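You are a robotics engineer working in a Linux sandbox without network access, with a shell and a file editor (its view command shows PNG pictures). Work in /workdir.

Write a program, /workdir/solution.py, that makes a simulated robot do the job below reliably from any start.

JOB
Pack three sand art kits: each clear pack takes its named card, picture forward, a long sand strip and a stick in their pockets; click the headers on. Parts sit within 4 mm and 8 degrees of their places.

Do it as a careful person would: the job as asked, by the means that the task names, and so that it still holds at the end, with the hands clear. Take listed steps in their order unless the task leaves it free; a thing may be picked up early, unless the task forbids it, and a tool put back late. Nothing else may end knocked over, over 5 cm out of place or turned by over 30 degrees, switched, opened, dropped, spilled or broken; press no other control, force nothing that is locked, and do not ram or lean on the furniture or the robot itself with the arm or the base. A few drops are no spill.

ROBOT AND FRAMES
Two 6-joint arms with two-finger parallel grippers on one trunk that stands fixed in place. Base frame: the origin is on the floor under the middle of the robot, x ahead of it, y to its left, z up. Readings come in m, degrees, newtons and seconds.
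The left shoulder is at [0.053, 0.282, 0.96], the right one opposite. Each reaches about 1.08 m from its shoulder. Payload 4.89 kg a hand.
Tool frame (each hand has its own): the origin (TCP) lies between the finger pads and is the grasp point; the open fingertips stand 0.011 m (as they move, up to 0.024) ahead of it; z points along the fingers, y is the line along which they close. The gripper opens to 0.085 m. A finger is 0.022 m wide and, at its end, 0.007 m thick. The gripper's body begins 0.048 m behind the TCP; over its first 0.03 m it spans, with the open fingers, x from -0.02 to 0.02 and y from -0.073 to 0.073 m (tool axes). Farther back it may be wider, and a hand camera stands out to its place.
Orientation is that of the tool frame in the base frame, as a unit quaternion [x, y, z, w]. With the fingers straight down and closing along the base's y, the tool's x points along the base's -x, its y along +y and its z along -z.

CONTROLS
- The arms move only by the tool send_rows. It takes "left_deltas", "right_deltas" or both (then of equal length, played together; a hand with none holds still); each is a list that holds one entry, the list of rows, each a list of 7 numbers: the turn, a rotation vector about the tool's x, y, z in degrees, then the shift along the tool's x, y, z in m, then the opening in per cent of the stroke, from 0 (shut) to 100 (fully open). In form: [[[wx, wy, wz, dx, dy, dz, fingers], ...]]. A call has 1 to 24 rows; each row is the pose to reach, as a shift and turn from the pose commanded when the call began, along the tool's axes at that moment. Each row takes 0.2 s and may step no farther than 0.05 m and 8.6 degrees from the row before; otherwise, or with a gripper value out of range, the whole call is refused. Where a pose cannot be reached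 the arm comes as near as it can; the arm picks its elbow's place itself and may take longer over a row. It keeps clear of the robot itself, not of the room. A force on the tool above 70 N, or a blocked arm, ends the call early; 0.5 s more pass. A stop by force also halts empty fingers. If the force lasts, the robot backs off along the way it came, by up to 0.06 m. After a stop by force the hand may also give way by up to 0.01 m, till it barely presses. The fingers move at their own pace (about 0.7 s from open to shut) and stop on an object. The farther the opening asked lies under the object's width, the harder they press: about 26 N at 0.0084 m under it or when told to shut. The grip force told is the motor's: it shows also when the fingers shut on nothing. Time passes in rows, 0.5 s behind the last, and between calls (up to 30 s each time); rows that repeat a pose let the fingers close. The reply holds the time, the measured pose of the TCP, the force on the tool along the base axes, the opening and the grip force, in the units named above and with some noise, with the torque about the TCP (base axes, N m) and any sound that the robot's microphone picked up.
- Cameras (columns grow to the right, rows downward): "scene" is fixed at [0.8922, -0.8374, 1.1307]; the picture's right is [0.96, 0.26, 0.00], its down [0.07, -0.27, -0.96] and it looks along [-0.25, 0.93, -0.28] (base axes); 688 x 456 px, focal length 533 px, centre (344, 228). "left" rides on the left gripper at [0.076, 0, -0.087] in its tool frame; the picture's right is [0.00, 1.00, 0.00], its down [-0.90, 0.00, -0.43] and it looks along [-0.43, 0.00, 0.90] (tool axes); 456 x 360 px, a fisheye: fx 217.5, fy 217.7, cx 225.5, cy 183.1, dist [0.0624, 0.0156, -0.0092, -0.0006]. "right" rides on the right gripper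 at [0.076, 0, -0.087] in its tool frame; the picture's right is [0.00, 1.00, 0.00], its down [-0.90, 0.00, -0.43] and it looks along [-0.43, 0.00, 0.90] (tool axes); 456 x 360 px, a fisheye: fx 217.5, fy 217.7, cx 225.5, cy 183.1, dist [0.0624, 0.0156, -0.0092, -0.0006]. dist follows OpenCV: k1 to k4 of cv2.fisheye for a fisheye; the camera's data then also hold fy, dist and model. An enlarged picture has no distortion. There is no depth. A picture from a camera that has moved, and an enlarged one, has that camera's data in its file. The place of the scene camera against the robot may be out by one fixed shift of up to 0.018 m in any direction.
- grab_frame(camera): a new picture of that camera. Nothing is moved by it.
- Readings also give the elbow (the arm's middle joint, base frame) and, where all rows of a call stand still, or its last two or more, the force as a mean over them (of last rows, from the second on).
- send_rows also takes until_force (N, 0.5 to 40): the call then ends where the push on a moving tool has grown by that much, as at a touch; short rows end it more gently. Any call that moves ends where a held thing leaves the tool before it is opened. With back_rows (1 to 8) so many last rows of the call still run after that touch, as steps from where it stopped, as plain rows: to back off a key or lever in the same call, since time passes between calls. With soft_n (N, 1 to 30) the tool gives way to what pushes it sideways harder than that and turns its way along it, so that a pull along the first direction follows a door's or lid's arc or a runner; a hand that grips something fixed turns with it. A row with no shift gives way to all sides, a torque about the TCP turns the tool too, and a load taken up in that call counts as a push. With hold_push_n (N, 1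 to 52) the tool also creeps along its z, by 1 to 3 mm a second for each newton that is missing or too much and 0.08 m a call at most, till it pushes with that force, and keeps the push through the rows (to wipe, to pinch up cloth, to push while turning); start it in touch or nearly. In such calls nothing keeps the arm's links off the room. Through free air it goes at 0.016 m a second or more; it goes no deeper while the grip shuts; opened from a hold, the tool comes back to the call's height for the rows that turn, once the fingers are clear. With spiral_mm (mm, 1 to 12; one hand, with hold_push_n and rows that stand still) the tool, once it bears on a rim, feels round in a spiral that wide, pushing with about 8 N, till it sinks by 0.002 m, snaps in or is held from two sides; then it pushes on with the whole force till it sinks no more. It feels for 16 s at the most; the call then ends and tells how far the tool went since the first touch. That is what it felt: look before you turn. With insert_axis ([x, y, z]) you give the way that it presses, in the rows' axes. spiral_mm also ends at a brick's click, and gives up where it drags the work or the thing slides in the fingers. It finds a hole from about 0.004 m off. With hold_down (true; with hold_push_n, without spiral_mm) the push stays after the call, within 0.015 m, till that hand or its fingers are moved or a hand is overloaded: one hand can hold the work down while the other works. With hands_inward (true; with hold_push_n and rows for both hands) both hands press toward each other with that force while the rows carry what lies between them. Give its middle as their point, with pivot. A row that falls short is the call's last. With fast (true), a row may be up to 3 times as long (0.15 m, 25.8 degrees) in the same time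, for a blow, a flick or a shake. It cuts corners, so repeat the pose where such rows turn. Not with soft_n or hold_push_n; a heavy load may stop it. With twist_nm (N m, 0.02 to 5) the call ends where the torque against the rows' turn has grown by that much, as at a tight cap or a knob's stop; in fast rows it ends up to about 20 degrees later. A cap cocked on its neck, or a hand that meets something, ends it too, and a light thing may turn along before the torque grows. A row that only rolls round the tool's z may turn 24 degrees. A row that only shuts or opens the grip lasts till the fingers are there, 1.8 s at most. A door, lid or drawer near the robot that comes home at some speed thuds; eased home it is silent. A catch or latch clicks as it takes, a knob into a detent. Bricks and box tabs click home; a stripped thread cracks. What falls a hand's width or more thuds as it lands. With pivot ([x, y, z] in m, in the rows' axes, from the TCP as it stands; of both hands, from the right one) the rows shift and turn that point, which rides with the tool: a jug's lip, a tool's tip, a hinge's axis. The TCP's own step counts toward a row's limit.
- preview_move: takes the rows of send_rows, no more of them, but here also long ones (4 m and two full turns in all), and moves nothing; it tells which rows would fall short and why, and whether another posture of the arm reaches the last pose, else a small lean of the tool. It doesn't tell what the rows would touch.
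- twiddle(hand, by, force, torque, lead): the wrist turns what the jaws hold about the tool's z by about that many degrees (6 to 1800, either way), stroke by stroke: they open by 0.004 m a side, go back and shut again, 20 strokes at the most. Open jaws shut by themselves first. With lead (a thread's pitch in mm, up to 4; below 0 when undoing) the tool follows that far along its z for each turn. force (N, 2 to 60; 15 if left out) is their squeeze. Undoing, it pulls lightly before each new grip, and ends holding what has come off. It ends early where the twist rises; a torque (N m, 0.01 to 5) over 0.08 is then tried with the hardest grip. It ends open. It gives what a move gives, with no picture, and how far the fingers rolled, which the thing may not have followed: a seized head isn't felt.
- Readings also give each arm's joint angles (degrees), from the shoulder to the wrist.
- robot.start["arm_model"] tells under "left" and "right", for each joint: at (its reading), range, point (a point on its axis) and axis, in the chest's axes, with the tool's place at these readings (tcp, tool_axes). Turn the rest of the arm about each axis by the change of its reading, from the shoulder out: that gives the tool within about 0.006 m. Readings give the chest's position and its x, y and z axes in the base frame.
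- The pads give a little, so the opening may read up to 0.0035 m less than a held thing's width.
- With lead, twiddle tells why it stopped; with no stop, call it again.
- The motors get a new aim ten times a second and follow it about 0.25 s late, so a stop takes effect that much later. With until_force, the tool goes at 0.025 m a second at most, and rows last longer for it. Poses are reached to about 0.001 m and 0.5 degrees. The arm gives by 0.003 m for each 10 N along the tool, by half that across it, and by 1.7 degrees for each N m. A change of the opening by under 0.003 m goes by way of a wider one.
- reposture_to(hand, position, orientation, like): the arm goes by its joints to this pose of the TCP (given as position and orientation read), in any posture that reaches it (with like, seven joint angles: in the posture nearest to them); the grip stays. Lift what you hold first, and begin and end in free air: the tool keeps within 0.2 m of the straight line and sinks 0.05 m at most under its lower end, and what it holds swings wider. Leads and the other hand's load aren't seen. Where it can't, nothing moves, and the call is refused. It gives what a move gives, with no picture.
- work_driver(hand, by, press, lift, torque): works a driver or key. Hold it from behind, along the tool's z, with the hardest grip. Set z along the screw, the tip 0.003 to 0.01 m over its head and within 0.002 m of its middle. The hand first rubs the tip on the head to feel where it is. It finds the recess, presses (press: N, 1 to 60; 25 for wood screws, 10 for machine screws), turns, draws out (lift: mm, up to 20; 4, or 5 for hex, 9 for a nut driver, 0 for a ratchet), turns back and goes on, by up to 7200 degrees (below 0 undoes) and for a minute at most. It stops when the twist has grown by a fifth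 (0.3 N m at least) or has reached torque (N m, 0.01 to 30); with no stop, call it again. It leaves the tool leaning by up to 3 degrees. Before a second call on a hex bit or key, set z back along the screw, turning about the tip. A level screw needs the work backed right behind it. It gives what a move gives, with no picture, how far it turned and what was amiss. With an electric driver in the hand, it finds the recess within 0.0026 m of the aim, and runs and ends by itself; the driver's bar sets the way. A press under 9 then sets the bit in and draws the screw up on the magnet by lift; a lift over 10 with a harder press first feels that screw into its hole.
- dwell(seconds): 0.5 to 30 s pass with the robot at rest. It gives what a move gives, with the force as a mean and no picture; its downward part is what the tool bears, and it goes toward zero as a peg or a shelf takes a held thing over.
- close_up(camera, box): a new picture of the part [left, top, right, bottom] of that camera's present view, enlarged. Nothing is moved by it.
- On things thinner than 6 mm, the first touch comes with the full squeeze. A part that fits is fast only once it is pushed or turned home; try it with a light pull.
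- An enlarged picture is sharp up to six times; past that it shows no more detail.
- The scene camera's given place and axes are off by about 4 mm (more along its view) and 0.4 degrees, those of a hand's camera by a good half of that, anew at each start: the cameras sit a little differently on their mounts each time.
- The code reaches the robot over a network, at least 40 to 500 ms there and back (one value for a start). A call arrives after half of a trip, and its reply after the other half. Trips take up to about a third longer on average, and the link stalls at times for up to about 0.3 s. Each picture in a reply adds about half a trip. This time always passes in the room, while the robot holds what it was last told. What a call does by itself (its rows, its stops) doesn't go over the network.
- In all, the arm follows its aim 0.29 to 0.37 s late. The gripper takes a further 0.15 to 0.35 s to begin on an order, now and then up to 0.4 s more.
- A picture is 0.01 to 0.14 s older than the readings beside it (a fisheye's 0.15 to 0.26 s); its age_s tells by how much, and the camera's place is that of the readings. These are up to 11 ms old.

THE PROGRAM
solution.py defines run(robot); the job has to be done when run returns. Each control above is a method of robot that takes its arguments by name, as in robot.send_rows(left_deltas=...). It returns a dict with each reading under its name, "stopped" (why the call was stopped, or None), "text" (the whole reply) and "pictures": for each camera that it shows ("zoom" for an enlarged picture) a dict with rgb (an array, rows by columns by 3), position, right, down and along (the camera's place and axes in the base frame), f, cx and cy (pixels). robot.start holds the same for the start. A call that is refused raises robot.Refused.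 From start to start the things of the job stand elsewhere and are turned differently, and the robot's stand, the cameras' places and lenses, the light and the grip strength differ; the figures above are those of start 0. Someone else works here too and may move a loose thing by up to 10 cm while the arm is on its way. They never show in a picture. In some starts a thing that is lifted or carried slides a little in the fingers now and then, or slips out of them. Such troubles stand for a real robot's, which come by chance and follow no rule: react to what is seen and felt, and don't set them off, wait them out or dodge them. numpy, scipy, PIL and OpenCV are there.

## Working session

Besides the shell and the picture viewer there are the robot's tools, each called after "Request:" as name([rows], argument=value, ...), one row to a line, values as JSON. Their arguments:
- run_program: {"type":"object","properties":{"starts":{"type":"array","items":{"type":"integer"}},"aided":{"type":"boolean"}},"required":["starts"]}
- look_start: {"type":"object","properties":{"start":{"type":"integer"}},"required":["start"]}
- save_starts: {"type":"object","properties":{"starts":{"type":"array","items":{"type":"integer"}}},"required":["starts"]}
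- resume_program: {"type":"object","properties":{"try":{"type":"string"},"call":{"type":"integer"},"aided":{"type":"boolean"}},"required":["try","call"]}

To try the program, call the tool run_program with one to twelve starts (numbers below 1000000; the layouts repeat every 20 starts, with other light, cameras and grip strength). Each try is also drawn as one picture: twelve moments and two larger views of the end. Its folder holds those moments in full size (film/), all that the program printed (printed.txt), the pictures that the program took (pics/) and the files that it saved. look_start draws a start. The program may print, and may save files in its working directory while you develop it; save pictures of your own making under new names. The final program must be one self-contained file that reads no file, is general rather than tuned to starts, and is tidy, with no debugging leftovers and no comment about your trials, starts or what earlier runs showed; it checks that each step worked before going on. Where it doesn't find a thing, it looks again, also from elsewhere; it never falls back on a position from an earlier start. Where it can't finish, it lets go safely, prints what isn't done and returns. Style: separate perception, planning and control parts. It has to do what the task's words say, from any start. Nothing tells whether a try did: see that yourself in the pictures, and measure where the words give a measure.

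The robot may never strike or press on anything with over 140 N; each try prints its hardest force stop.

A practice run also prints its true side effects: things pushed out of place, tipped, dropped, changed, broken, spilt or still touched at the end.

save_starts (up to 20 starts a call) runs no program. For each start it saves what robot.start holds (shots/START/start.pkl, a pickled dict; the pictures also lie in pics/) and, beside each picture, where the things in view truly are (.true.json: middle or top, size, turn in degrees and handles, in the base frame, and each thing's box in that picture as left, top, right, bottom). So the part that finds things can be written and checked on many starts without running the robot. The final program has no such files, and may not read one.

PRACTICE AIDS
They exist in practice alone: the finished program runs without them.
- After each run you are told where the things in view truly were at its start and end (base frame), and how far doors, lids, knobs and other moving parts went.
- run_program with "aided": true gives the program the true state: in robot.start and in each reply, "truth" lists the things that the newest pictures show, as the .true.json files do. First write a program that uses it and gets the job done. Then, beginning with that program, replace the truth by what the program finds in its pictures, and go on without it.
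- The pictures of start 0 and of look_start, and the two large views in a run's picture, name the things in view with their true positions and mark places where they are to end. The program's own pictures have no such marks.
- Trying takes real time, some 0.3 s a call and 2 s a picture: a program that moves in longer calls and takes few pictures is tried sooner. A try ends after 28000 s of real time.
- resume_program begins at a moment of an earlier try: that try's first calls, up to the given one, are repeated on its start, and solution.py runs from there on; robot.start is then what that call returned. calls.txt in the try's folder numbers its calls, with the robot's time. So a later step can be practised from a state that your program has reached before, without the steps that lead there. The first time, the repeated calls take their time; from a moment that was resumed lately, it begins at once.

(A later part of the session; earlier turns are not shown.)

View /workdir/dev/m.png

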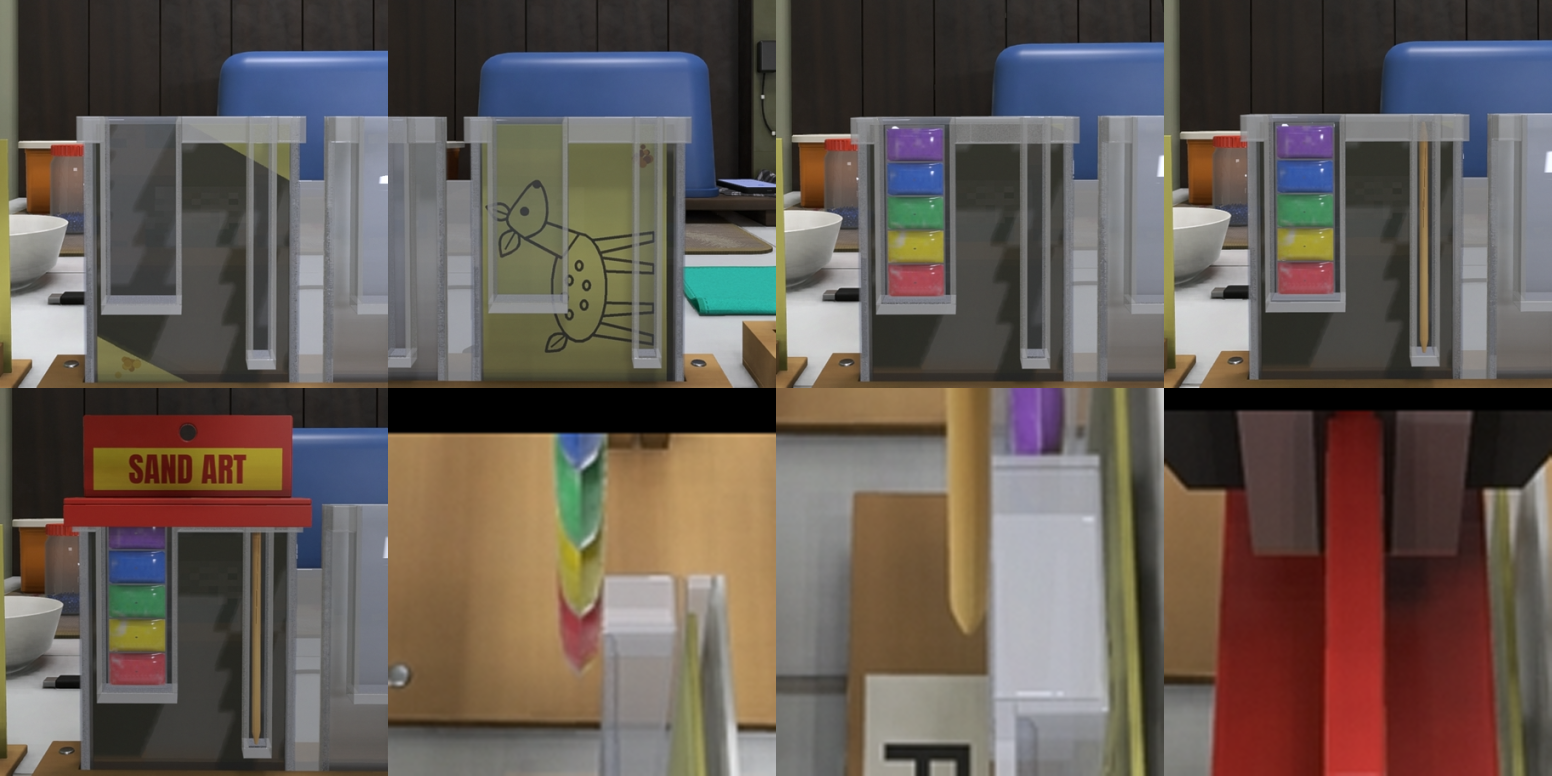

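```bash
cd /workdir/dev; ls; ls src; cat build.sh; cat src/0_geometry.py
```

```text
base.py
base2.py
build.sh
cal0.py
cal_start0.pkl
collect_a.py
core.py
kin.py
lab.py
m.png
m10.png
m6.png
m7.png
mont.py
only_first.py
ov.py
rect.py
sc0.png
sc12.png
sc18.png
sc6.png
showlog.py
spy.py
src
steps.py
wrap.py
0_geometry.py
1_perception.py
2_planning.py
3_control.py
#!/bin/bash
# build.sh [extra files...]  -> solution.py ; "build.sh final" gives the core alone
cd /workdir/dev
cat src/*.py > core.py
if [ "$1" = final ]; then cp core.py ../solution.py; else cat core.py "$@" wrap.py > ../solution.py; fi
python3 -m py_compile ../solution.py && wc -l ../solution.py
"""Pack three sand art kits: card, sand strip and stick into each clear pack, then the headers.

Lengths are in mm and angles in degrees; only the robot's own interface uses metres.
The file has four parts: geometry and models, perception, planning, control.
"""
import itertools
from dataclasses import dataclass, field

import cv2
import numpy as np
from scipy.spatial.transform import Rotation

# ======================================================================================
# Geometry and models
# ======================================================================================


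class Pose:
    """A rigid placement: position p and rotation matrix R."""

    def __init__(self, p=(0, 0, 0), R=np.eye(3)):
        self.p, self.R = np.array(p, float), np.array(R, float)

    def __matmul__(self, other):
        if isinstance(other, Pose):
            return Pose(self @ other.p, self.R @ other.R)
        return np.asarray(other, float) @ self.R.T + self.p

    def inv(self):
        return Pose(-self.R.T @ self.p, self.R.T)

    def raised(self, height):
        return Pose(self.p + (0, 0, height), self.R)

    def coords(self):
        """The six numbers that place() takes."""
        return np.r_[self.p, Rotation.from_matrix(self.R).as_euler('xyz', degrees=True)]


def place(x=0, y=0, z=0, roll=0, pitch=0, yaw=0):
    return Pose((x, y, z), Rotation.from_euler('xyz', (roll, pitch, yaw), degrees=True).as_matrix())


def turn_of(R):
    return Rotation.from_matrix(R).as_rotvec(degrees=True)


def unit(v):
    return v / np.maximum(np.linalg.norm(v, axis=-1, keepdims=True), 1e-9)


def lattice(xs, ys, zs):
    return np.array(list(itertools.product(*map(np.atleast_1d, (xs, ys, zs)))), float)


def box(x, y, z):
    """A box as its lowest and highest corner; a single number is a width about zero."""
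    return np.array([(-s / 2, s / 2) if np.isscalar(s) else s for s in (x, y, z)], float).T


# The hand. Poses of a hand are those of its tool frame.
DOWN = Pose(R=np.diag([-1.0, 1.0, -1.0]))
MOUNT = Pose((75.7, 0, -87.5), [[0, -0.9026, -0.4305], [1, 0, 0], [0, -0.4305, 0.9026]])
FINGER_REACH = 24.0      # shut fingertips, ahead of the tool's origin
STROKE = 85.0


def ramp(value, zero, one):
    return np.clip((value - zero) / (one - zero), 0, 1)


def hues(centre, spread, least, most=1.0):
    """A colour test that gives 0 to 1 from hue (degrees), saturation and value."""
    def test(hue, saturation, value):
        off = np.abs((hue - centre + 180) % 360 - 180)
        return (ramp(off, spread + 7, spread) * ramp(saturation, least - 0.12, least)
                * ramp(saturation, most + 0.12, most) * ramp(value, 0.06, 0.12))
    return test


def either(*tests):
    return lambda *hsv: np.max([test(*hsv) for test in tests], axis=0)


def other_than(test):
    return lambda *hsv: 1 - test(*hsv)


def dark(hue, saturation, value):
    return ramp(value, 0.5, 0.35)


WOOD = hues(33, 8, 0.36, 0.62)
BAMBOO = hues(36, 7, 0.38, 0.68)
LIME = hues(59, 9, 0.38, 0.62)
RED = hues(2, 10, 0.55)
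HEADER_COLOURS = either(RED, hues(28, 24, 0.68))
PURPLE, BLUE, GREEN = hues(277, 22, 0.3), hues(222, 18, 0.35), hues(120, 28, 0.3)
YELLOW, PINK = hues(51, 7, 0.58), hues(353, 12, 0.4)
SAND_COLOURS = either(PURPLE, BLUE, GREEN, YELLOW, PINK)
NOT_WOOD = other_than(WOOD)


@dataclass(frozen=True, eq=False)
class Kind:
    """A sort of part. Its frame lies in the middle of its foot: x through it, y along it, z up."""
    name: str
    boxes: tuple        # its shape
    colour: object
    probes: tuple       # (colour test, weight, points) that mark it out in a picture
    foot: float         # height of its foot over the counter while it waits
    play: tuple         # how far its waiting pose may differ from a rough find
    thickness: float    # between the finger pads
    bite: float         # how far below its top the fingertips hold it
    pocket: tuple       # where its foot ends up, in the frame of a pack

    @property
    def height(self):
        return max(b[1, 2] for b in self.boxes)


CARD = Kind('card', (box(1, 77, (0, 118)),), LIME,
            ((LIME, 1.0, lattice(-5, (-33, -18, 18, 33), 112)),
             (LIME, 1.0, lattice(-3, (-33, 33), (35, 60, 85))),
             (LIME, -0.5, lattice(-4, (-45, 45), (50, 75, 100))),
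             (LIME, -0.5, lattice(-6, (-25, 0, 25), 126))),
            foot=5, play=(8, 6, 1.5, 1, 5, 12), thickness=1, bite=20, pocket=(5.4, 0, -121))
STRIP = Kind('strip', (box(1, 21.5, (0, 68)),), SAND_COLOURS,
             ((PURPLE, 0.8, lattice(0, (0, -6, 6), 61)),
              (BLUE, 0.7, lattice(0, (0, -6, 6), 47.5)),
              (GREEN, 0.5, lattice(0, (0, -6, 6), 34)),
              (SAND_COLOURS, -0.6, lattice(0, (-17, 17), (47, 61)))),
             foot=4, play=(6, 6, 1.5, 1, 2, 3), thickness=6, bite=18, pocket=(-2.7, 18.9, -71))
STICK = Kind('stick', (box(2.7, 2.7, (0, 90)),), BAMBOO,
             ((BAMBOO, 2.0, lattice(0, 0, (80, 72, 76, 84))),
              (BAMBOO, -1.2, lattice(0, (-6, 6), (72, 78, 84))),
              (BAMBOO, -0.6, lattice(0, 0, (95, 99)))),
             foot=4, play=(6, 6, 0, 5, 5, 0), thickness=3, bite=20, pocket=(-2.7, -26.8, -93))
HEADER = Kind('header', (box(24, 91, (0, 10)), box(3, 80, (10, 42))), HEADER_COLOURS,
              ((RED, 1.0, lattice(0, (18, -18, -35, 35), 38)),
               (HEADER_COLOURS, 1.0, lattice((-9, 9), (-40, -20, 0, 20, 40), 6)),
               (HEADER_COLOURS, -0.5, lattice(0, (-54, 54), (0, 40))),
               (HEADER_COLOURS, -0.5, lattice((-21, 21), (-38, 0, 38), 0))),
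              foot=0, play=(9, 9, 1.5, 0, 0, 14), thickness=3, bite=21, pocket=(0, 0, -8))

# The stand. Its frame lies on its top face, under the middle pack; x points away from the labels.
PITCH = 97.0
PACK_OFFSETS = (PITCH, 0.0, -PITCH)
STAND_HEIGHT = 27.0
LABELS = tuple(b + (0, y, 0) for y in PACK_OFFSETS
               for b in (box((-26.2, -8.2), 60, 0), box((-28.9, -28.9), 60, (-21.8, -3.8))))
BETWEEN_LABELS = (48, -48, 40, -40, 57, -57, 138, -138, 152, -152)
ON_LABELS = [y + dy for y in PACK_OFFSETS for dy in (-23, 0, 23)]
STAND_PROBES = ((WOOD, 1.0, lattice(-17, BETWEEN_LABELS, 0)),
                (WOOD, 1.0, lattice(-29, BETWEEN_LABELS, -13)),
                (WOOD, -1.0, lattice(-17, ON_LABELS, 0)),
                (WOOD, -1.0, lattice(-29, ON_LABELS, -13)))

# A pack. Its frame lies in the middle of its rim's top face; it leans in the stand's slot.
PACK_IN_STAND = place(-3.4, 0, 104.8, pitch=-2)
PACK_ROCK_RADIUS = 116.0
RIM = box(18.4, 85.5, (-10, 0))
BACK_BOARD = box((7.2, 9.2), 85.5, (-126, 0))

# How much ink (0 to 9) each cell of a coarse grid holds, on the stand's labels and on the cards.
LABEL_PRINTS = {
    'fish': '113543525452514311004611828432937400004842822283927400002400525552504200',
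    'car': '111455215414654111002801117716529000002902267856675000000466261154216100',
    'deer': '164515543555346551290468531753164291290568421742166750176516664565442161'}
CARD_PRINTS = {
    'fish': '00000000000021001457651036657770411555405435955564344384467684000146843024637552',
    'car': '00004200000495100005487101634664274515605649332055664700363406300363366322265784',
    'deer': '00000033001000121550000095500000774554564155386300354643003546430026286312795456'}
```

```bash
cd /workdir/dev; cat src/1_perception.py
```

```text
# ======================================================================================
# Perception
# ======================================================================================


class View:
    """A picture with the pose of the hand and of the camera that took it."""

    def __init__(self, picture, tool, mount, balance):
        self.picture, self.tool, self.camera = picture, tool, tool @ mount
        self.rgb = (picture['rgb'] * balance).astype(np.float32)
        self.size = np.array(self.rgb.shape[1::-1])
        self.maps = {}

    def project(self, points):
        """Pixel indices (column, row) of points in the base frame."""
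        lens, local = self.picture, self.camera.inv() @ points
        if lens.get('model') == 'fisheye':
            radius = np.maximum(np.hypot(local[..., :1], local[..., 1:2]), 1e-9)
            angle = np.arctan2(radius, local[..., 2:])
            flat = local[..., :2] / radius * angle * np.polyval([*lens['dist'][::-1], 1], angle ** 2)
        else:
            flat = local[..., :2] / np.maximum(local[..., 2:], 1e-3)
        return flat * (lens['f'], lens.get('fy', lens['f'])) + (lens['cx'] - 0.5, lens['cy'] - 0.5)

    def square_around(self, points):
        """The smallest square of this picture that holds the points, as close_up takes it."""
        pixels = self.project(points)
        low, high = pixels.min(0), pixels.max(0)
        side = int(np.clip((high - low).max(), 76, self.size.min()))
        corner = np.clip((low + high - side) / 2, 0, self.size - side).astype(int)
        return [int(v) for v in (*corner, *(corner + side))]

    def holds(self, pixels):
        return ((pixels > 2) & (pixels < self.size - 3)).all(-1)

    def colour_map(self, test):
        if test not in self.maps:
            hsv = cv2.cvtColor(cv2.GaussianBlur(self.rgb / 255, (0, 0), 0.6), cv2.COLOR_RGB2HSV)
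            self.maps[test] = test(*cv2.split(hsv)).astype(np.float32)
        return self.maps[test]

    def share(self, test, points):
        """How well each of the points passes a colour test."""
        pixels = self.project(points)
        columns, rows = np.moveaxis(np.clip(pixels.round(), 0, self.size - 1).astype(int), -1, 0)
        return self.colour_map(test)[rows, columns] * self.holds(pixels)


def sample(image, pixels):
    return cv2.remap(image, pixels.astype(np.float32), None, cv2.INTER_LINEAR, borderMode=cv2.BORDER_REPLICATE)


def white_balance(view):
    """Gains that make the grey and white parts of a wide picture neutral."""
    pixels = view.picture['rgb'].reshape(-1, 3).astype(float)
    pixels = pixels[(pixels.min(1) > 70) & (pixels.max(1) < 245)]
    gains = np.ones(3)
    for limit in (0.25, 0.12, 0.08, 0.08):
        balanced = pixels * gains
        grey = pixels[np.ptp(balanced, axis=1) < limit * balanced.max(1)]
        if len(grey) > 500:
            gains = np.median(grey[:, 1:2] / grey, axis=0)
    return gains


def scan(views, probes, spots, yaws, least=0.45):
    """Rough poses, best first, at which a pattern of colour probes fits the views."""
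    test, _, points = probes[0]
    likely = spots[np.max([v.share(test, spots + points.mean(0)) for v in views], axis=0) > 0.2]
    found = []
    for yaw in yaws:
        turn = place(yaw=yaw)
        score = sum(weight * view.share(colour, likely[:, None] + turn @ offsets).mean(1)
                    for view in views for colour, weight, offsets in probes) / (2 * len(views))
        found += [(s - 1e-3 * abs(yaw), Pose(p, turn.R)) for s, p in zip(score[score > least], likely[score > least])]
    body = np.concatenate([offsets for _, weight, offsets in probes if weight > 0])
    claimed = [np.zeros(view.size[::-1], np.float32) for view in views]
    best = []
    for _, pose in sorted(found, key=lambda item: -item[0])[:4000]:
        pixels = [view.project(pose @ body) for view in views]
        if max(sample(mask, p[None]).mean() for mask, p in zip(claimed, pixels)) < 0.35:
            best.append(pose)
            for mask, p in zip(claimed, pixels):
                hull = cv2.convexHull(p.round().astype(np.int32))
                cv2.fillConvexPoly(mask, hull, 1)
                cv2.polylines(mask, [hull], True, 1, 1 + mask.shape[0] // 60)
    return best


def outline(boxes, eye, spacing):
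    """Points on the silhouettes of boxes as seen from the eye, with their along and outward directions."""
    rows, axes = [], np.eye(3)
    for corners, along, (i, j) in itertools.product(boxes, range(3), lattice((0, 1), (0, 1), 0)[:, :2].astype(int)):
        a, b = (along + 1) % 3, (along + 2) % 3
        out_a, out_b = (2 * i - 1) * axes[a], (2 * j - 1) * axes[b]
        base = corners[i, a] * axes[a] + corners[j, b] * axes[b]
        if ((eye - base) @ out_a > 0) != ((eye - base) @ out_b > 0):
            low, high = corners[:, along]
            count = int(np.ceil((high - low) / spacing))
            rows += [(base + (low + (k + 0.5) / count * (high - low)) * axes[along], axes[along], out_a + out_b)
                     for k in range(count)]
    return np.array(rows).transpose(1, 0, 2)


STEP = 0.5      # pixels between the samples of an edge profile


def edge_profiles(view, boxes, pose, pivot, colour, keep, span):
    """Edge strength across a model's outline, and how far the outline moves with each coordinate."""
    eye = pose.inv() @ view.camera.p
    points, along, outward = outline(boxes, eye, 5 * np.linalg.norm(eye) / view.picture['f'])
    used = view.holds(view.project(pose @ points)) & keep(points)
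    points, along, outward = points[used], along[used], outward[used]
    pixels = view.project(pose @ points)
    tangent = unit(view.project(pose @ (points + 0.1 * along)) - pixels)
    normal = tangent[:, ::-1] * (1, -1)
    normal *= np.sign(np.sum(normal * (view.project(pose @ (points + 0.1 * outward)) - pixels), 1, keepdims=True))
    motion = np.stack([np.sum(normal * (view.project(pose @ pivot @ place(*nudge) @ (points - pivot.p)) - pixels), 1)
                       for nudge in 0.01 * np.eye(6)], 1) / 0.01
    if not len(points):
        return np.zeros((0, 2 * span + 1)), np.zeros((0, 2 * span + 1)), motion
    across = pixels[:, None] + STEP * np.arange(-span, span + 1)[:, None] * normal[:, None]
    normal, tangent = normal[:, None], tangent[:, None]
    step = np.linalg.norm(sum(sample(view.rgb, across + normal + k * tangent) - sample(view.rgb, across - normal + k * tangent)
                              for k in (-1.5, 0, 1.5)), axis=-1) / 3
    merit = np.ones_like(step)
    if colour:
        tint = view.colour_map(colour)
        merit = sample(tint, across - 2.2 * normal) * (1 - 0.75 * sample(tint, across + 2.2 * normal))
    return step, merit, motion


def search_edges(step, merit, motion, spans):
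    """The change of pose within the spans that lays the most outline on edges."""
    strength = (merit * step / (step + 25)).astype(np.float32)
    rows, middle = np.arange(len(strength)), strength.shape[1] // 2
    cloud = np.random.default_rng(0).uniform(-1, 1, (3000, 6)) * spans
    cloud[0], best = 0, np.zeros(6)
    for scale in (1, 0.45, 0.2, 0.08):
        trials = np.clip(best + scale * cloud, -spans, spans)
        blur = max(0.6, 0.12 * scale * np.linalg.norm(motion * spans, axis=1).mean()) / STEP
        smooth = cv2.GaussianBlur(strength, (2 * int(3 * blur) + 1, 1), blur)
        columns = np.clip((trials @ motion.T / STEP).round().astype(int) + middle, 0, 2 * middle)
        best = trials[np.argmax(smooth[rows, columns].sum(1))]
    return best


def nearest_edges(step, merit):
    """For each profile the offset in pixels of the edge near its middle, and how much that edge counts."""
    rows, middle = np.arange(len(step)), step.shape[1] // 2
    offsets = STEP * np.arange(-middle, middle + 1)
    peak = (step >= np.roll(step, 1, 1)) & (step > np.roll(step, -1, 1))
    peak[:, [0, 1, -2, -1]] = False
    worth = peak * merit * step / (step + 25)
    column = np.clip(np.argmax(worth * np.exp(-offsets ** 2 / 12), 1), 2, 2 * middle - 2)
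    before, top, after = (step[rows, column + k] for k in (-2, 0, 2))
    bend = np.minimum(before - 2 * top + after, -1e-3)
    return offsets[column] + STEP * np.clip((before - after) / bend, -1, 1), worth[rows, column]


def fit(views, boxes, guess, spans, colour=None, keep=lambda points: np.ones(len(points), bool)):
    """Lay the outline of a model on the edges in the views.

    spans tells how far each coordinate of the guess may be off, in the guess's own frame; keep picks
    the outline points that are in sight. Gives the pose and the share of the outline that lies on edges.
    """
    spans, change = np.array(spans, float), np.zeros(6)
    points = outline(boxes, guess.inv() @ views[0].camera.p, 2)[0]
    pivot = Pose(points[keep(points)].mean(0))
    for reach in (1, 0.3, 0, 0, 0):
        pose = guess @ pivot @ place(*change) @ pivot.inv()
        span = 9
        if reach:
            motion = np.concatenate([edge_profiles(v, boxes, pose, pivot, None, keep, 1)[2] for v in views])
            span += int(min(np.max(np.abs(motion) @ spans, initial=0) * reach, 150) / STEP)
        profiles = [edge_profiles(v, boxes, pose, pivot, colour, keep, span) for v in views]
        step, merit, motion = map(np.concatenate, zip(*profiles))
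        if len(step) < 8:
            return guess, 0.0
        if reach:
            change += search_edges(step, merit, motion, spans * reach)
            continue
        offsets, worth = nearest_edges(step, merit)
        scaled, update = motion * spans, np.zeros(6)
        for _ in range(4):
            weights = worth / (1 + (offsets - scaled @ update) ** 2)
            update = np.linalg.solve(scaled.T * weights @ scaled + 6 * np.eye(6),
                                     scaled.T * weights @ offsets - 6 * change / np.maximum(spans, 1e-9))
        change += update * spans
    support = np.mean((worth > 0.15) & (np.abs(offsets - scaled @ update) < 1.6))
    return guess @ pivot @ place(*change) @ pivot.inv(), float(support)


def camera_mount(view, width):
    """Where the camera really sits on the hand, from the open finger pads in its picture; None if unclear."""
    pads = [box(22, sorted((side * width / 2, side * (width / 2 + 7))), (-26, 11)) for side in (1, -1)]
    tool, support = fit([view], pads, view.tool, (6, 6, 6, 0, 0, 0), keep=lambda p: (p[:, 2] < 7) | (abs(p[:, 0]) < 7))
    return tool.inv() @ view.camera if support > 0.55 else None


def spot_stand(views):
    """Rough poses of the stand, anywhere within the arms' reach."""
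    spots = lattice(np.arange(450, 1100, 7), np.arange(-600, 600, 7), np.arange(700, 900, 14))
    return scan(views, STAND_PROBES, spots, range(-18, 19, 6))


def measure_stand(view, rough):
    stand, support = fit([view], LABELS, rough, (20, 12, 20, 0, 0, 6), NOT_WOOD)
    return stand if support > 0.7 else None


def spot_parts(views, kind, stand, centre=(780, 0), reach=(340, 700), spacing=4):
    """Rough poses of the parts of a kind that wait on the counter about the centre."""
    xs, ys = (np.arange(c - r, c + r, spacing) for c, r in zip(centre, reach))
    yaw = stand.coords()[5]
    yaws = {HEADER: range(-90, 90, 10), CARD: (yaw - 15, yaw, yaw + 15)}.get(kind, (yaw,))
    return scan(views, kind.probes, lattice(xs, ys, stand.p[2] - STAND_HEIGHT + kind.foot), yaws)


def measure_parts(views, kind, roughs):
    """The exact poses of those rough finds that are borne out by the views, the clearest first."""
    hidden = 0 if kind is HEADER else 24
    fits = [fit(views, kind.boxes, rough, kind.play, kind.colour, lambda p: p[:, 2] >= hidden) for rough in roughs[:8]]
    found = []
    for pose, support in sorted(fits, key=lambda item: -item[1]):
        if support > 0.48 and all(np.linalg.norm(pose.p - other.p) > 12 for other in found):
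            found.append(pose)
    return found


def ink(view, corner, across, down, cells):
    """How dark the print is in each cell of a flat patch, with zero mean and unit length."""
    fine = 10 * np.array(cells)
    a, b = np.meshgrid(*((np.arange(n) + 0.5) / n for n in fine))
    patch = sample(view.rgb, view.project(corner + a[..., None] * across + b[..., None] * down))[..., :2].sum(-1)
    paper = cv2.morphologyEx(patch, cv2.MORPH_CLOSE, np.ones((15, 15), np.uint8))
    cell = cv2.resize(1 - patch / np.maximum(paper, 1), cells, interpolation=cv2.INTER_AREA).ravel()
    return unit(cell - cell.mean())


def label_ink(view, stand, offset):
    return ink(view, stand @ (-9.7, offset + 27, 0), stand.R @ (0, -54, 0), stand.R @ (-15, 0, 0), (18, 4))


def card_ink(view, card):
    return ink(view, card @ (-0.5, 34, 113), card.R @ (0, -68, 0), card.R @ (0, 0, -87), (8, 10))


def name_prints(inks, known):
    """A different name for each print, from the known ones; None unless every match is clear."""
    digits = {name: np.array(list(text), float) for name, text in known.items()}
    match = [{name: seen @ unit(d - d.mean()) for name, d in digits.items()} for seen in inks]
    names = [max(scores, key=scores.get) for scores in match]
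    clear = all(scores[name] > 0.5 for scores, name in zip(match, names))
    return names if clear and len(set(names)) == len(names) else None


def measure_pack(view, pack):
    """From above: the pack's place across its slot, by the white back boards' top edge; None if unclear."""
    boards = [BACK_BOARD + (0, y, 0) for y in PACK_OFFSETS]
    seen, support = fit([view], boards, pack, (10, 0, 0, 0, 0, 0.6), NOT_WOOD,
                        lambda p: (p[:, 2] == 0) & (p[:, 0] == BACK_BOARD[1, 0]))
    measure_pack.dbg = seen, support
    return seen if support > 0.15 else None


def measure_across(view, kind, part):
    """From the holding hand: a held part's pose, put right in the direction in which the fingers close."""
    spans = {HEADER: (2, 0, 0, 0, 0, 1.5), CARD: (1.5, 0, 0, 0, 1, 0)}.get(kind, (1.5, 0, 0, 0, 0, 0))
    seen, support = fit([view], kind.boxes, part, spans, kind.colour, lambda p: p[:, 2] < 0.55 * kind.height)
    measure_across.dbg = seen, support
    return seen if support > 0.2 else part


def measure_rim(view, pack):
    """From the front: the pack's place along its slot and its height; None if unclear."""
    rims = [b + (0, y, 0) for y in PACK_OFFSETS for b in (RIM, BACK_BOARD)]
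    seen, support = fit([view], rims, pack, (1.5, 4, 3, 0.3, 0, 0), keep=lambda p: p[:, 2] > -30)
    measure_rim.dbg = seen, support
    return seen if support > 0.3 else None


def measure_along(view, kind, part):
    """From the front: a held part's pose, put right in the plane of the finger pads; None if it is not there."""
    seen, support = fit([view], kind.boxes, part, (0, 12, 14, 12, 0, 0), kind.colour,
                        lambda p: p[:, 2] < kind.height - kind.bite - 6)
    measure_along.dbg = seen, support
    return seen if support > 0.3 else None
```

```bash
cd /workdir/dev; cat src/2_planning.py; cat src/3_control.py
```

```text
# ======================================================================================
# Planning
# ======================================================================================


def near(a, b, shift, turn):
    return np.linalg.norm(a.p - b.p) < shift and np.linalg.norm(turn_of(a.R.T @ b.R)) < turn


def heading(tool):
    """How far a hand is turned about the vertical from DOWN."""
    _, _, z, w = Rotation.from_matrix(tool.R @ DOWN.R.T).as_quat(canonical=True)
    return np.degrees(2 * np.arctan2(z, w))


def glide(start, goal, shift, turn):
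    """Even steps from start to goal, turning the way that does not wind up the wrist."""
    a, b = heading(start), heading(goal)
    swing = place(yaw=-a).R @ start.R
    change = turn_of(swing.T @ place(yaw=-b).R @ goal.R)
    count = max(np.linalg.norm(goal.p - start.p) / shift, (abs(b - a) + np.linalg.norm(change)) / turn, 1)
    return [Pose(start.p + t * (goal.p - start.p),
                 place(yaw=a + t * (b - a)).R @ swing @ Rotation.from_rotvec(t * change, degrees=True).as_matrix())
            for t in np.linspace(0, 1, int(np.ceil(count)) + 1)[1:]]


def viewpoint(target, distance, elevation, azimuth):
    """The hand pose whose camera looks at the target from that far, that high and along that heading."""
    frame = Pose(target, place(pitch=elevation, yaw=azimuth).R)
    return frame @ Pose((-distance, 0, 0), [[0, 0, 1], [1, 0, 0], [0, 1, 0]]) @ MOUNT.inv()


def overviews(sign):
    """Hand poses for a wide look over the counter, the usual one first."""
    return [viewpoint((x, sign * y, 760), *how, sign * azimuth) for x, y, how, azimuth in (
        (950, 230, (630, 44), 0), (860, 100, (440, 68), -45), (860, 420, (480, 60), 10), (850, -80, (440, 66), -65))]


def parking(sign):
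    return viewpoint((830, 400 * sign, 760), 540, 52, 0)


def within_reach(tool, sign):
    """Whether an arm can hold its hand there with some stretch and some wrist turn to spare."""
    wrist = tool.p - 242 * tool.R[:, 2] - (60, 420 * sign, 960)
    bearing = np.degrees(np.arctan2(wrist[1], wrist[0]) + sign * np.arcsin(127 / np.hypot(*wrist[:2])))
    ahead, aside, _ = place(yaw=bearing).R.T
    link = unit(np.cross(tool.R[:, 2], aside))
    forearm_end = wrist - 100 * link * np.sign(link @ ahead)
    return np.hypot(forearm_end @ ahead, forearm_end[2]) < 800 and abs(bearing - heading(tool)) < 160


# The nearly shut hand as balls in its own frame: x, y, z, radius.
HAND = np.array([(x, s * y, z, r) for s in (1, -1) for x, y, z, r in (
    (6, 13, 17, 6), (-6, 13, 17, 6), (0, 16, 0, 12), (0, 20, -20, 14), (0, 35, -42, 18), (0, 42, -62, 21),
    (0, 15, -80, 36), (0, 0, -115, 44), (0, 0, -160, 48), (0, 0, -205, 52), (0, 0, -245, 62),
    (50, 0, -108, 24), (78, 8, -96, 22))])


def clearance(balls, obstacles):
    """The least gap between balls (x, y, z, radius) and obstacles (pose, box)."""
    gaps = []
    for pose, corners in obstacles:
        local = pose.inv() @ balls[:, :3]
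        gaps.append(np.min(np.linalg.norm(local - np.clip(local, *corners), axis=1) - balls[:, 3]))
    return min(gaps, default=np.inf)


def hand_balls(tools):
    return np.concatenate([np.c_[tool @ HAND[:, :3], HAND[:, 3]] for tool in tools])


def pocket_pose(pack, kind, index, height, across=0.0, along=0.0):
    """The pose of a part that stands in line with its pocket, its foot that high over the rim."""
    return pack @ place(kind.pocket[0] + across, kind.pocket[1] + PACK_OFFSETS[index] + along, height)


def waiting_pose(pack, kind, index):
    """Where a part is held to be measured: over the rim's front, so that the back boards show behind it."""
    return pocket_pose(pack, kind, index, 25, -13 - kind.pocket[0])


def front_viewpoint(pack, index):
    return viewpoint(pack @ (0, PACK_OFFSETS[index], -7), 225, 0, pack.coords()[5])


def with_lean(pack, stand):
    """The pack's pose with the lean that goes with the place of its rim."""
    coords = (stand.inv() @ pack).coords()
    rocked = np.degrees((coords[0] - PACK_IN_STAND.p[0]) / PACK_ROCK_RADIUS)
    coords[4] = np.clip(PACK_IN_STAND.coords()[4] + rocked, -2, 2)
    return stand @ place(*coords)


@dataclass
class Pick:
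    hold: Pose          # the hand in the part's frame
    grasp: Pose
    hover: Pose
    way: tuple          # hand poses up to the height at which the part is carried
    cost: float


def plan_pick(kind, part, sign, goals, carry_height, obstacles):
    """The simplest grasp that takes a part from where it waits and can hold it at the goals; None if none."""
    choices = itertools.product((0,), range(0, 41, 5), (0,), (0,), (0, 50))
    if kind is HEADER:
        choices = itertools.product((0, 180), range(-25, 41, 5), (0, 14, -14, 27, -27), (0, 15, -15), (0, 50, 100))
    else:
        part = part @ place(z=10, pitch=-part.coords()[4]) @ place(z=-10)     # upright in its slot

    def cost(choice):
        _, tilt, offset, lean, retreat = choice
        return abs(tilt - 5) + 1.5 * abs(offset) + 4 * abs(lean) + 0.2 * retreat

    for choice in sorted(choices, key=cost):
        flip, tilt, offset, lean, retreat = choice
        tips = place(0, offset, kind.height - kind.bite)
        fingers = place(roll=-sign * tilt) @ place(yaw=-90 * sign) @ DOWN @ place(z=-FINGER_REACH)
        hold, grasp = tips @ fingers, part @ place(yaw=flip) @ tips @ place(pitch=lean) @ fingers
        lift = grasp.raised(50)
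        homeward = unit(np.array((60, 420 * sign, grasp.p[2])) - grasp.p)
        top = Pose(grasp.p + retreat * homeward, grasp.R).raised(carry_height - part.p[2])
        if not all(within_reach(tool, sign) for tool in (grasp, lift, top, *(goal @ hold for goal in goals))):
            continue
        tools = [grasp, *glide(grasp, lift, 25, 5), *glide(lift, top, 25, 5)]
        feet = np.concatenate([tool @ hold.inv() @ lattice(0, (-36, 0, 36), 12) for tool in tools[2:]])
        if min(clearance(hand_balls(tools), obstacles), clearance(np.c_[feet, np.full(len(feet), 10)], obstacles)) > 3:
            return Pick(hold, grasp, grasp.raised(kind.bite + 20), (lift, top), cost(choice))
    return None


# ======================================================================================
# Control
# ======================================================================================


class Stuck(Exception):
    """A step cannot be finished."""


class Dropped(Exception):
    """The part is no longer between the fingers."""


class Arm:
    """One arm with its gripper and its camera."""

    ROW_SHIFT, ROW_TURN, ROWS = 40.0, 7.0, 22

    def __init__(self, robot, side):
        self.robot, self.side = robot, side
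        self.sign = 1 if side == 'left' else -1
        self.opening = STROKE
        self.mount, self.balance = MOUNT, np.ones(3)
        self.read(robot.start)

    def read(self, reply):
        turn = Rotation.from_quat(reply[self.side + '_orientation']).as_matrix()
        self.pose = Pose(np.array(reply[self.side + '_position']) * 1000, turn)
        self.width = reply[self.side + '_gripper_width'] * 1000
        self.force = np.array(reply[self.side + '_wrist_force'])
        self.stopped = reply['stopped']
        self.snapped = 'snap' in reply['text']

    def send(self, steps, **options):
        """Play poses that are given in the hand's own frame."""
        rows = [[*map(float, turn_of(s.R)), *map(float, s.p / 1000), 100 * self.opening / STROKE] for s in steps]
        self.read(self.robot.send_rows(**{self.side + '_deltas': [rows]}, **options))

    def move(self, *goals, pace=ROW_SHIFT):
        """Go through the goals in straight lines. Tells whether the last one was reached."""
        path = []
        for start, goal in zip((self.pose,) + goals, goals):
            path += glide(start, goal, pace, self.ROW_TURN) + [goal]
        while path:
            rows, path = path[:self.ROWS], path[self.ROWS:]
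            self.send([self.pose.inv() @ row for row in rows + rows[-1:]])
            if self.stopped or not near(self.pose, rows[-1], 7, 1.4):
                return False
        return True

    def settle(self, goal, tip=Pose(), tolerance=0.3):
        """Creep up on a pose until a point that rides with the hand is in place."""
        for _ in range(5):
            miss = (self.pose @ tip).p - (goal @ tip).p
            if np.all(np.abs(miss) < (tolerance, tolerance, 1.0)) and near(self.pose, goal, 2, 0.3):
                return
            step = self.pose.inv() @ goal
            if not near(step, Pose(), 8, 3):
                return
            self.send([place(*(0.8 * step.coords()))] * 2)

    def press(self, shift, force, pace):
        """Move straight by the shift, but stop at a touch. Tells whether the way was free."""
        count = int(np.clip(np.ceil(np.linalg.norm(shift) / pace), 1, self.ROWS))
        self.send([Pose(self.pose.R.T @ shift * k / count) for k in range(1, count + 1)], until_force=force)
        return not self.stopped

    def grip(self, opening):
        self.opening = opening
        self.send([Pose()] * 2)

    def holds(self, kind):
        """Whether a thing as thick as the part is between the shut fingers."""
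        widths = [self.width]
        while len(widths) < 5 and not 0.75 * kind.thickness < np.mean(widths) < kind.thickness + 2:
            self.read(self.robot.dwell(seconds=0.5))
            widths = widths[len(widths) == 1 and abs(widths[0] - self.width) > 1:] + [self.width]
        return 0.5 * kind.thickness < np.mean(widths) < kind.thickness + 2.5

    def view(self, picture):
        axes = np.c_[picture['right'], picture['down'], picture['along']]
        tool = Pose(self.pose.p, Rotation.from_matrix(axes @ MOUNT.R.T).as_matrix())
        return View(picture, tool, self.mount, self.balance)

    def look(self):
        return self.view(self.robot.grab_frame(camera=self.side)['pictures'][self.side])

    def look_at(self, points):
        """An enlarged picture that takes in the points."""
        lens = View(self.robot.start['pictures'][self.side], self.pose, self.mount, self.balance)
        return self.view(self.robot.close_up(camera=self.side, box=lens.square_around(points))['pictures']['zoom'])


class Packer:
    """The job, step by step. One hand carries a part while the other watches the pack from the front."""

    NUDGES = ((0, 0), (0, 0), (1.2, 0), (-1.2, 0), (0, 1.2), (0, -1.2), (2.3, 0), (-2.3, 0))

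    def __init__(self, robot):
        self.left, self.right = Arm(robot, 'left'), Arm(robot, 'right')
        self.stand = self.pack = self.names = None
        self.waiting = {}       # kind -> the parts last seen waiting: {name or number: pose}
        self.rack = None        # the middle of the strips' block
        self.done = set()       # (kind, index of the pack)

    # ---------------------------------------------------------------------- getting about

    def travel(self, arm, goal):
        """Go to a pose by a way that passes over everything on the counter."""
        height = self.stand.p[2] + 185 if self.stand else 0
        corners = [pose.raised(height - pose.p[2]) for pose in (arm.pose, goal) if pose.p[2] < height - 10]
        return arm.move(*corners, goal)

    def park(self, arm):
        arm.opening = STROKE
        if not near(arm.pose, parking(arm.sign), 10, 3):
            self.travel(arm, parking(arm.sign))

    def other(self, arm):
        return self.left if arm is self.right else self.right

    # ---------------------------------------------------------------------- looking

    def find_stand(self):
        """Find the stand, read its labels and check both cameras against their own fingers."""
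        arms = self.left, self.right
        for turn in range(len(overviews(1))):
            views = []
            for arm in arms:
                self.travel(arm, overviews(arm.sign)[turn])
                if turn == 0:
                    arm.balance = white_balance(arm.look())
                views.append(arm.look())
                self.park(arm)
            for rough in spot_stand(views)[:2]:
                sights = [self.inspect_stand(arm, rough) for arm in arms]
                if all(sights) and sights[0][1] == sights[1][1]:
                    self.stand = place(*np.mean([stand.coords() for stand, _ in sights], axis=0))
                    self.pack, self.names = self.stand @ PACK_IN_STAND, sights[0][1]
                    return
        raise Stuck('the stand with its three labels was not found')

    def inspect_stand(self, arm, rough):
        sight = None
        for elevation in (55, 68, 42):
            self.travel(arm, viewpoint(rough @ (-20, 0, 0), 340, elevation, rough.coords()[5]))
            mount = camera_mount(arm.look_at(arm.pose @ lattice((-14, 14), (-56, 56), (-28, 14))), arm.width)
            arm.mount = mount or arm.mount
            view = arm.look_at(rough @ lattice((-35, 0), (-150, 150), (-25, 0)))
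            stand = measure_stand(view, rough)
            names = stand and name_prints([label_ink(view, stand, y) for y in PACK_OFFSETS], LABEL_PRINTS)
            sight = (stand, names) if names else sight
            if mount and names:
                break
        self.park(arm)
        return sight

    def survey(self, arm, kind, turn):
        """Look for the waiting parts of a kind; each turn looks from somewhere else."""
        count = 3 - sum(k is kind for k, _ in self.done)
        arm.opening = STROKE
        if kind is STICK and turn % 2 == 0:
            return self.inspect_rack(arm, kind, self.rack, turn, count)
        self.travel(arm, overviews(arm.sign)[turn % 4])
        roughs = spot_parts([arm.look()], kind, self.stand)[:count + 1]
        if kind is HEADER:
            close = (arm.look_at(rough @ lattice((-30, 30), (-60, 60), (0, 50))) for rough in roughs)
            found = (measure_parts([view], kind, [rough]) for view, rough in zip(close, roughs))
            return dict(enumerate(itertools.islice(itertools.chain.from_iterable(found), count)))
        if not roughs:
            return {}
        group = [rough.p for rough in roughs[:count] if np.linalg.norm(rough.p - roughs[0].p) < 250]
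        return self.inspect_rack(arm, kind, np.mean(group, axis=0), turn, count)

    def inspect_rack(self, arm, kind, centre, turn, count):
        """Measure the cards, strips or sticks that stand about the centre from two sides."""
        distance, elevation, azimuths, half = (330, 28, (15, 45), 135) if kind is CARD else (280, 25, (-35, 30), 100)
        target = centre + (0, 0, 0.6 * kind.height)
        views = []
        for azimuth in azimuths:
            self.travel(arm, viewpoint(target, distance, elevation + 4 * (turn % 4), azimuth + self.stand.coords()[5]))
            views.append(arm.look_at(target + lattice((-0.6 * half, 0.6 * half), (-0.8 * half, 0.8 * half), (-40, 40))))
        roughs = spot_parts(views, kind, self.stand, centre[:2], (150, 150), 1.5 if kind is STICK else 3)
        parts = measure_parts(views, kind, roughs)[:count]
        if kind is CARD:
            names = name_prints([unit(sum(card_ink(view, card) for view in views)) for card in parts], CARD_PRINTS)
            return dict(zip(names or (), parts))
        if kind is STRIP and len(parts) == 3:
            self.rack = np.mean([part.p for part in parts], axis=0) + self.stand.R @ (0, -30, 0)
        return dict(enumerate(parts))

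    # ---------------------------------------------------------------------- fetching

    def obstacles(self, kind, key):
        things = [(self.stand, box(3000, 3000, (-127, -STAND_HEIGHT)))]
        if kind is HEADER:
            things += [(self.stand, box((-29, 34), 322, (-STAND_HEIGHT, 0))), (self.pack, box(22, 282, (-126, 0)))]
            things += [(pocket_pose(self.pack, k, i, -8), b) for k, i in self.done if k is HEADER for b in k.boxes]
            things += [(pose, b) for other, pose in self.waiting[kind].items() if other != key for b in kind.boxes]
        return things

    def plan(self, arm, kind, index, key):
        goals = [waiting_pose(self.pack, kind, index), pocket_pose(self.pack, kind, index, 0)]
        height = self.pack.p[2] + 25 + 25 * any(k is HEADER for k, _ in self.done)
        return plan_pick(kind, self.waiting[kind][key], arm.sign, goals, height, self.obstacles(kind, key))

    def choose(self, arm, kind, index):
        """The waiting part that suits the pack best, with the way to pick it."""
        keys = [key for key in self.waiting.get(kind, ()) if kind is not CARD or key == self.names[index]]
        picks = [(key, pick) for key in keys if (pick := self.plan(arm, kind, index, key))]
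        return min(picks, key=lambda item: item[1].cost + item[1].grasp.p[0] / 100, default=(None, None))

    def fetch(self, arm, kind, index, key, pick):
        """Take the part up. Gives the pick as it was made, or None if the hand came up empty."""
        arm.opening = 20 if kind is HEADER else kind.thickness + 22
        if not (self.travel(arm, pick.way[-1]) and arm.move(*pick.way[-2::-1], pick.hover)):
            return None
        if kind is HEADER:
            pick = self.confirm_header(arm, index, key, pick)
            if not pick:
                return None
        arm.settle(pick.hover, tolerance=0.6)
        if arm.press(pick.grasp.p - pick.hover.p, force=6, pace=6):
            arm.grip(0)
            if arm.holds(kind):
                arm.move(pick.way[0], pace=10)
                return pick
            arm.grip(kind.thickness + 17)
        arm.move(pick.way[0], pace=15)
        return None

    def confirm_header(self, arm, index, key, pick):
        """Headers stand loose: see from close by that this one is still where the pick expects it."""
        for _ in range(3):
            expected = self.waiting[HEADER][key]
            view = arm.look_at(expected @ lattice((-35, 35), (-60, 60), (0, 45)))
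            found = measure_parts([view], HEADER, [expected])
            if not found:
                break
            self.waiting[HEADER][key] = found[0]
            better = self.plan(arm, HEADER, index, key)
            if not better or not near(better.hover, pick.hover, 30, 30):
                break
            pick = better
            arm.move(pick.hover)
            if near(found[0], expected, 5, 4):
                return pick
        arm.move(*pick.way)
        return None

    # ---------------------------------------------------------------------- inserting

    def carry(self, arm, kind, *goals, **options):
        reached = arm.move(*goals, **options)
        if not arm.holds(kind):
            raise Dropped
        return reached

    def sight_along(self, arm, kind, index, held):
        """The part's pose in the hand as the watching hand sees it against the rim, or None."""
        watcher = self.other(arm)
        view = watcher.look_at(self.pack @ (lattice(0, (-62, 62), (-32, 88)) + (0, PACK_OFFSETS[index], 0)))
        rim = measure_rim(view, self.pack)
        part = rim and measure_along(view, kind, rim @ self.pack.inv() @ arm.pose @ held)
        return part and arm.pose.inv() @ self.pack @ rim.inv() @ part

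    def line_up(self, arm, kind, index, held, nudge):
        """Measure pack and part and bring the part's foot just over its pocket. Gives its pose in the hand, or None."""
        self.carry(arm, kind, waiting_pose(self.pack, kind, index) @ held.inv())
        self.travel(self.other(arm), front_viewpoint(self.pack, index))
        edge = self.pack @ lattice(9, PACK_OFFSETS[index] + arm.sign * np.array((95, -45)), 0)
        above = arm.look_at(np.r_[edge, arm.pose @ held @ lattice((-20, 20), 0, (0, 0.5 * kind.height))])
        pack = measure_pack(above, self.pack)
        if not pack:
            return None
        self.pack = with_lean(pack, self.stand)
        held = self.sight_along(arm, kind, index, held)
        if not held:
            return None
        held = above.tool.inv() @ measure_across(above, kind, above.tool @ held)
        goal = pocket_pose(self.pack, kind, index, 4, *nudge)
        self.carry(arm, kind, goal @ held.inv(), pace=10)
        for _ in range(3):
            arm.settle(goal @ held.inv(), held)
            held = self.sight_along(arm, kind, index, held)
            if not held:
                return None
            _, along, height, roll, _, _ = (goal.inv() @ arm.pose @ held).coords()
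            say('  miss', (goal.inv() @ arm.pose @ held).coords())
            if abs(along) < 0.45 and abs(height) < 1.5 and abs(roll) < 0.8:
                break
        return held

    def depth(self, arm, held):
        return -(self.pack.inv() @ arm.pose @ held).p[2]

    def sink(self, arm, kind, held, depth, force, pace):
        """Lower the part along the pack until its foot is that deep or it meets that force."""
        free = arm.press(self.pack.R @ (0, 0, self.depth(arm, held) - depth), force, pace)
        snapped = arm.snapped
        say('  sink', round(depth, 1), round(self.depth(arm, held), 1), arm.force, snapped)
        if not arm.holds(kind):
            raise Dropped
        return snapped if kind is HEADER else free

    def insert(self, arm, kind, index, held):
        """Put the held part into its pocket, or click the header on. Tells whether that worked."""
        for nudge in self.NUDGES:
            seen = self.line_up(arm, kind, index, held, nudge)
            if not seen:
                continue
            held = seen
            if kind is HEADER:
                seated = self.sink(arm, kind, held, 11, force=8, pace=1.5)
                if not seated and self.depth(arm, held) > 3:
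                    seated = self.sink(arm, kind, held, 16, force=20, pace=1.0)
            else:
                fingertips = (held.inv() @ lattice((-11, 11), 0, FINGER_REACH))[:, 2].min()
                self.sink(arm, kind, held, 9, force=3, pace=1.5)
                seated = self.depth(arm, held) > 4
                if seated:
                    self.sink(arm, kind, held, fingertips - 4, force=6, pace=4)
                    seated = self.depth(arm, held) > fingertips - 12
            if seated:
                return True
            self.carry(arm, kind, Pose(arm.pose.p + self.pack.R @ (0, 0, self.depth(arm, held) + 8), arm.pose.R), pace=8)
        return False

    def let_go(self, arm, kind):
        arm.grip(kind.thickness + 17)
        arm.move(Pose(arm.pose.p + self.pack.R @ (0, 0, 50), arm.pose.R), pace=15)

    def put_back(self, arm, kind, pick):
        self.park(self.other(arm))
        arm.move(*pick.way[::-1])
        arm.press(pick.grasp.p - arm.pose.p, force=4, pace=3)
        self.let_go(arm, kind)

    def seated(self, arm, kind, index):
        view = self.other(arm).look_at(self.pack @ (lattice(0, (-62, 62), (-105, 45)) + (0, PACK_OFFSETS[index], 0)))
        note('seated', view, kind, self.pack, index)
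        return True

    # ---------------------------------------------------------------------- the job

    def pack_part(self, kind, index):
        """Bring one part into one pack; where it is missed or lost, look for it again."""
        arm = self.left if kind is CARD else self.right
        looks = 0
        for _ in range(10):
            self.park(self.other(arm))
            key, pick = self.choose(arm, kind, index)
            if not pick:
                self.waiting[kind] = self.survey(arm, kind, looks)
                looks += 1
                continue
            say(kind.name, index, 'cost', round(pick.cost))
            pick = self.fetch(arm, kind, index, key, pick)
            try:
                if not pick or not arm.holds(kind):
                    raise Dropped
                self.carry(arm, kind, *pick.way[1:])
                if self.insert(arm, kind, index, pick.hold.inv()):
                    self.let_go(arm, kind)
                    if self.seated(arm, kind, index):
                        del self.waiting[kind][key]
                        return
                else:
                    self.put_back(arm, kind, pick)
            except Dropped:
                say('  dropped')
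            self.waiting[kind], looks = {}, 0
        raise Stuck(f'the {kind.name} for the {self.names[index]} pack could not be put in place')

    def work(self):
        self.find_stand()
        for kind in (CARD, STRIP, STICK, HEADER):
            for index in range(3):
                self.pack_part(kind, index)
                self.done.add((kind, index))
        self.park(self.left)
        self.park(self.right)


def run(robot):
    packer = Packer(robot)
    try:
        packer.work()
    except Stuck as trouble:
        print(trouble)
```

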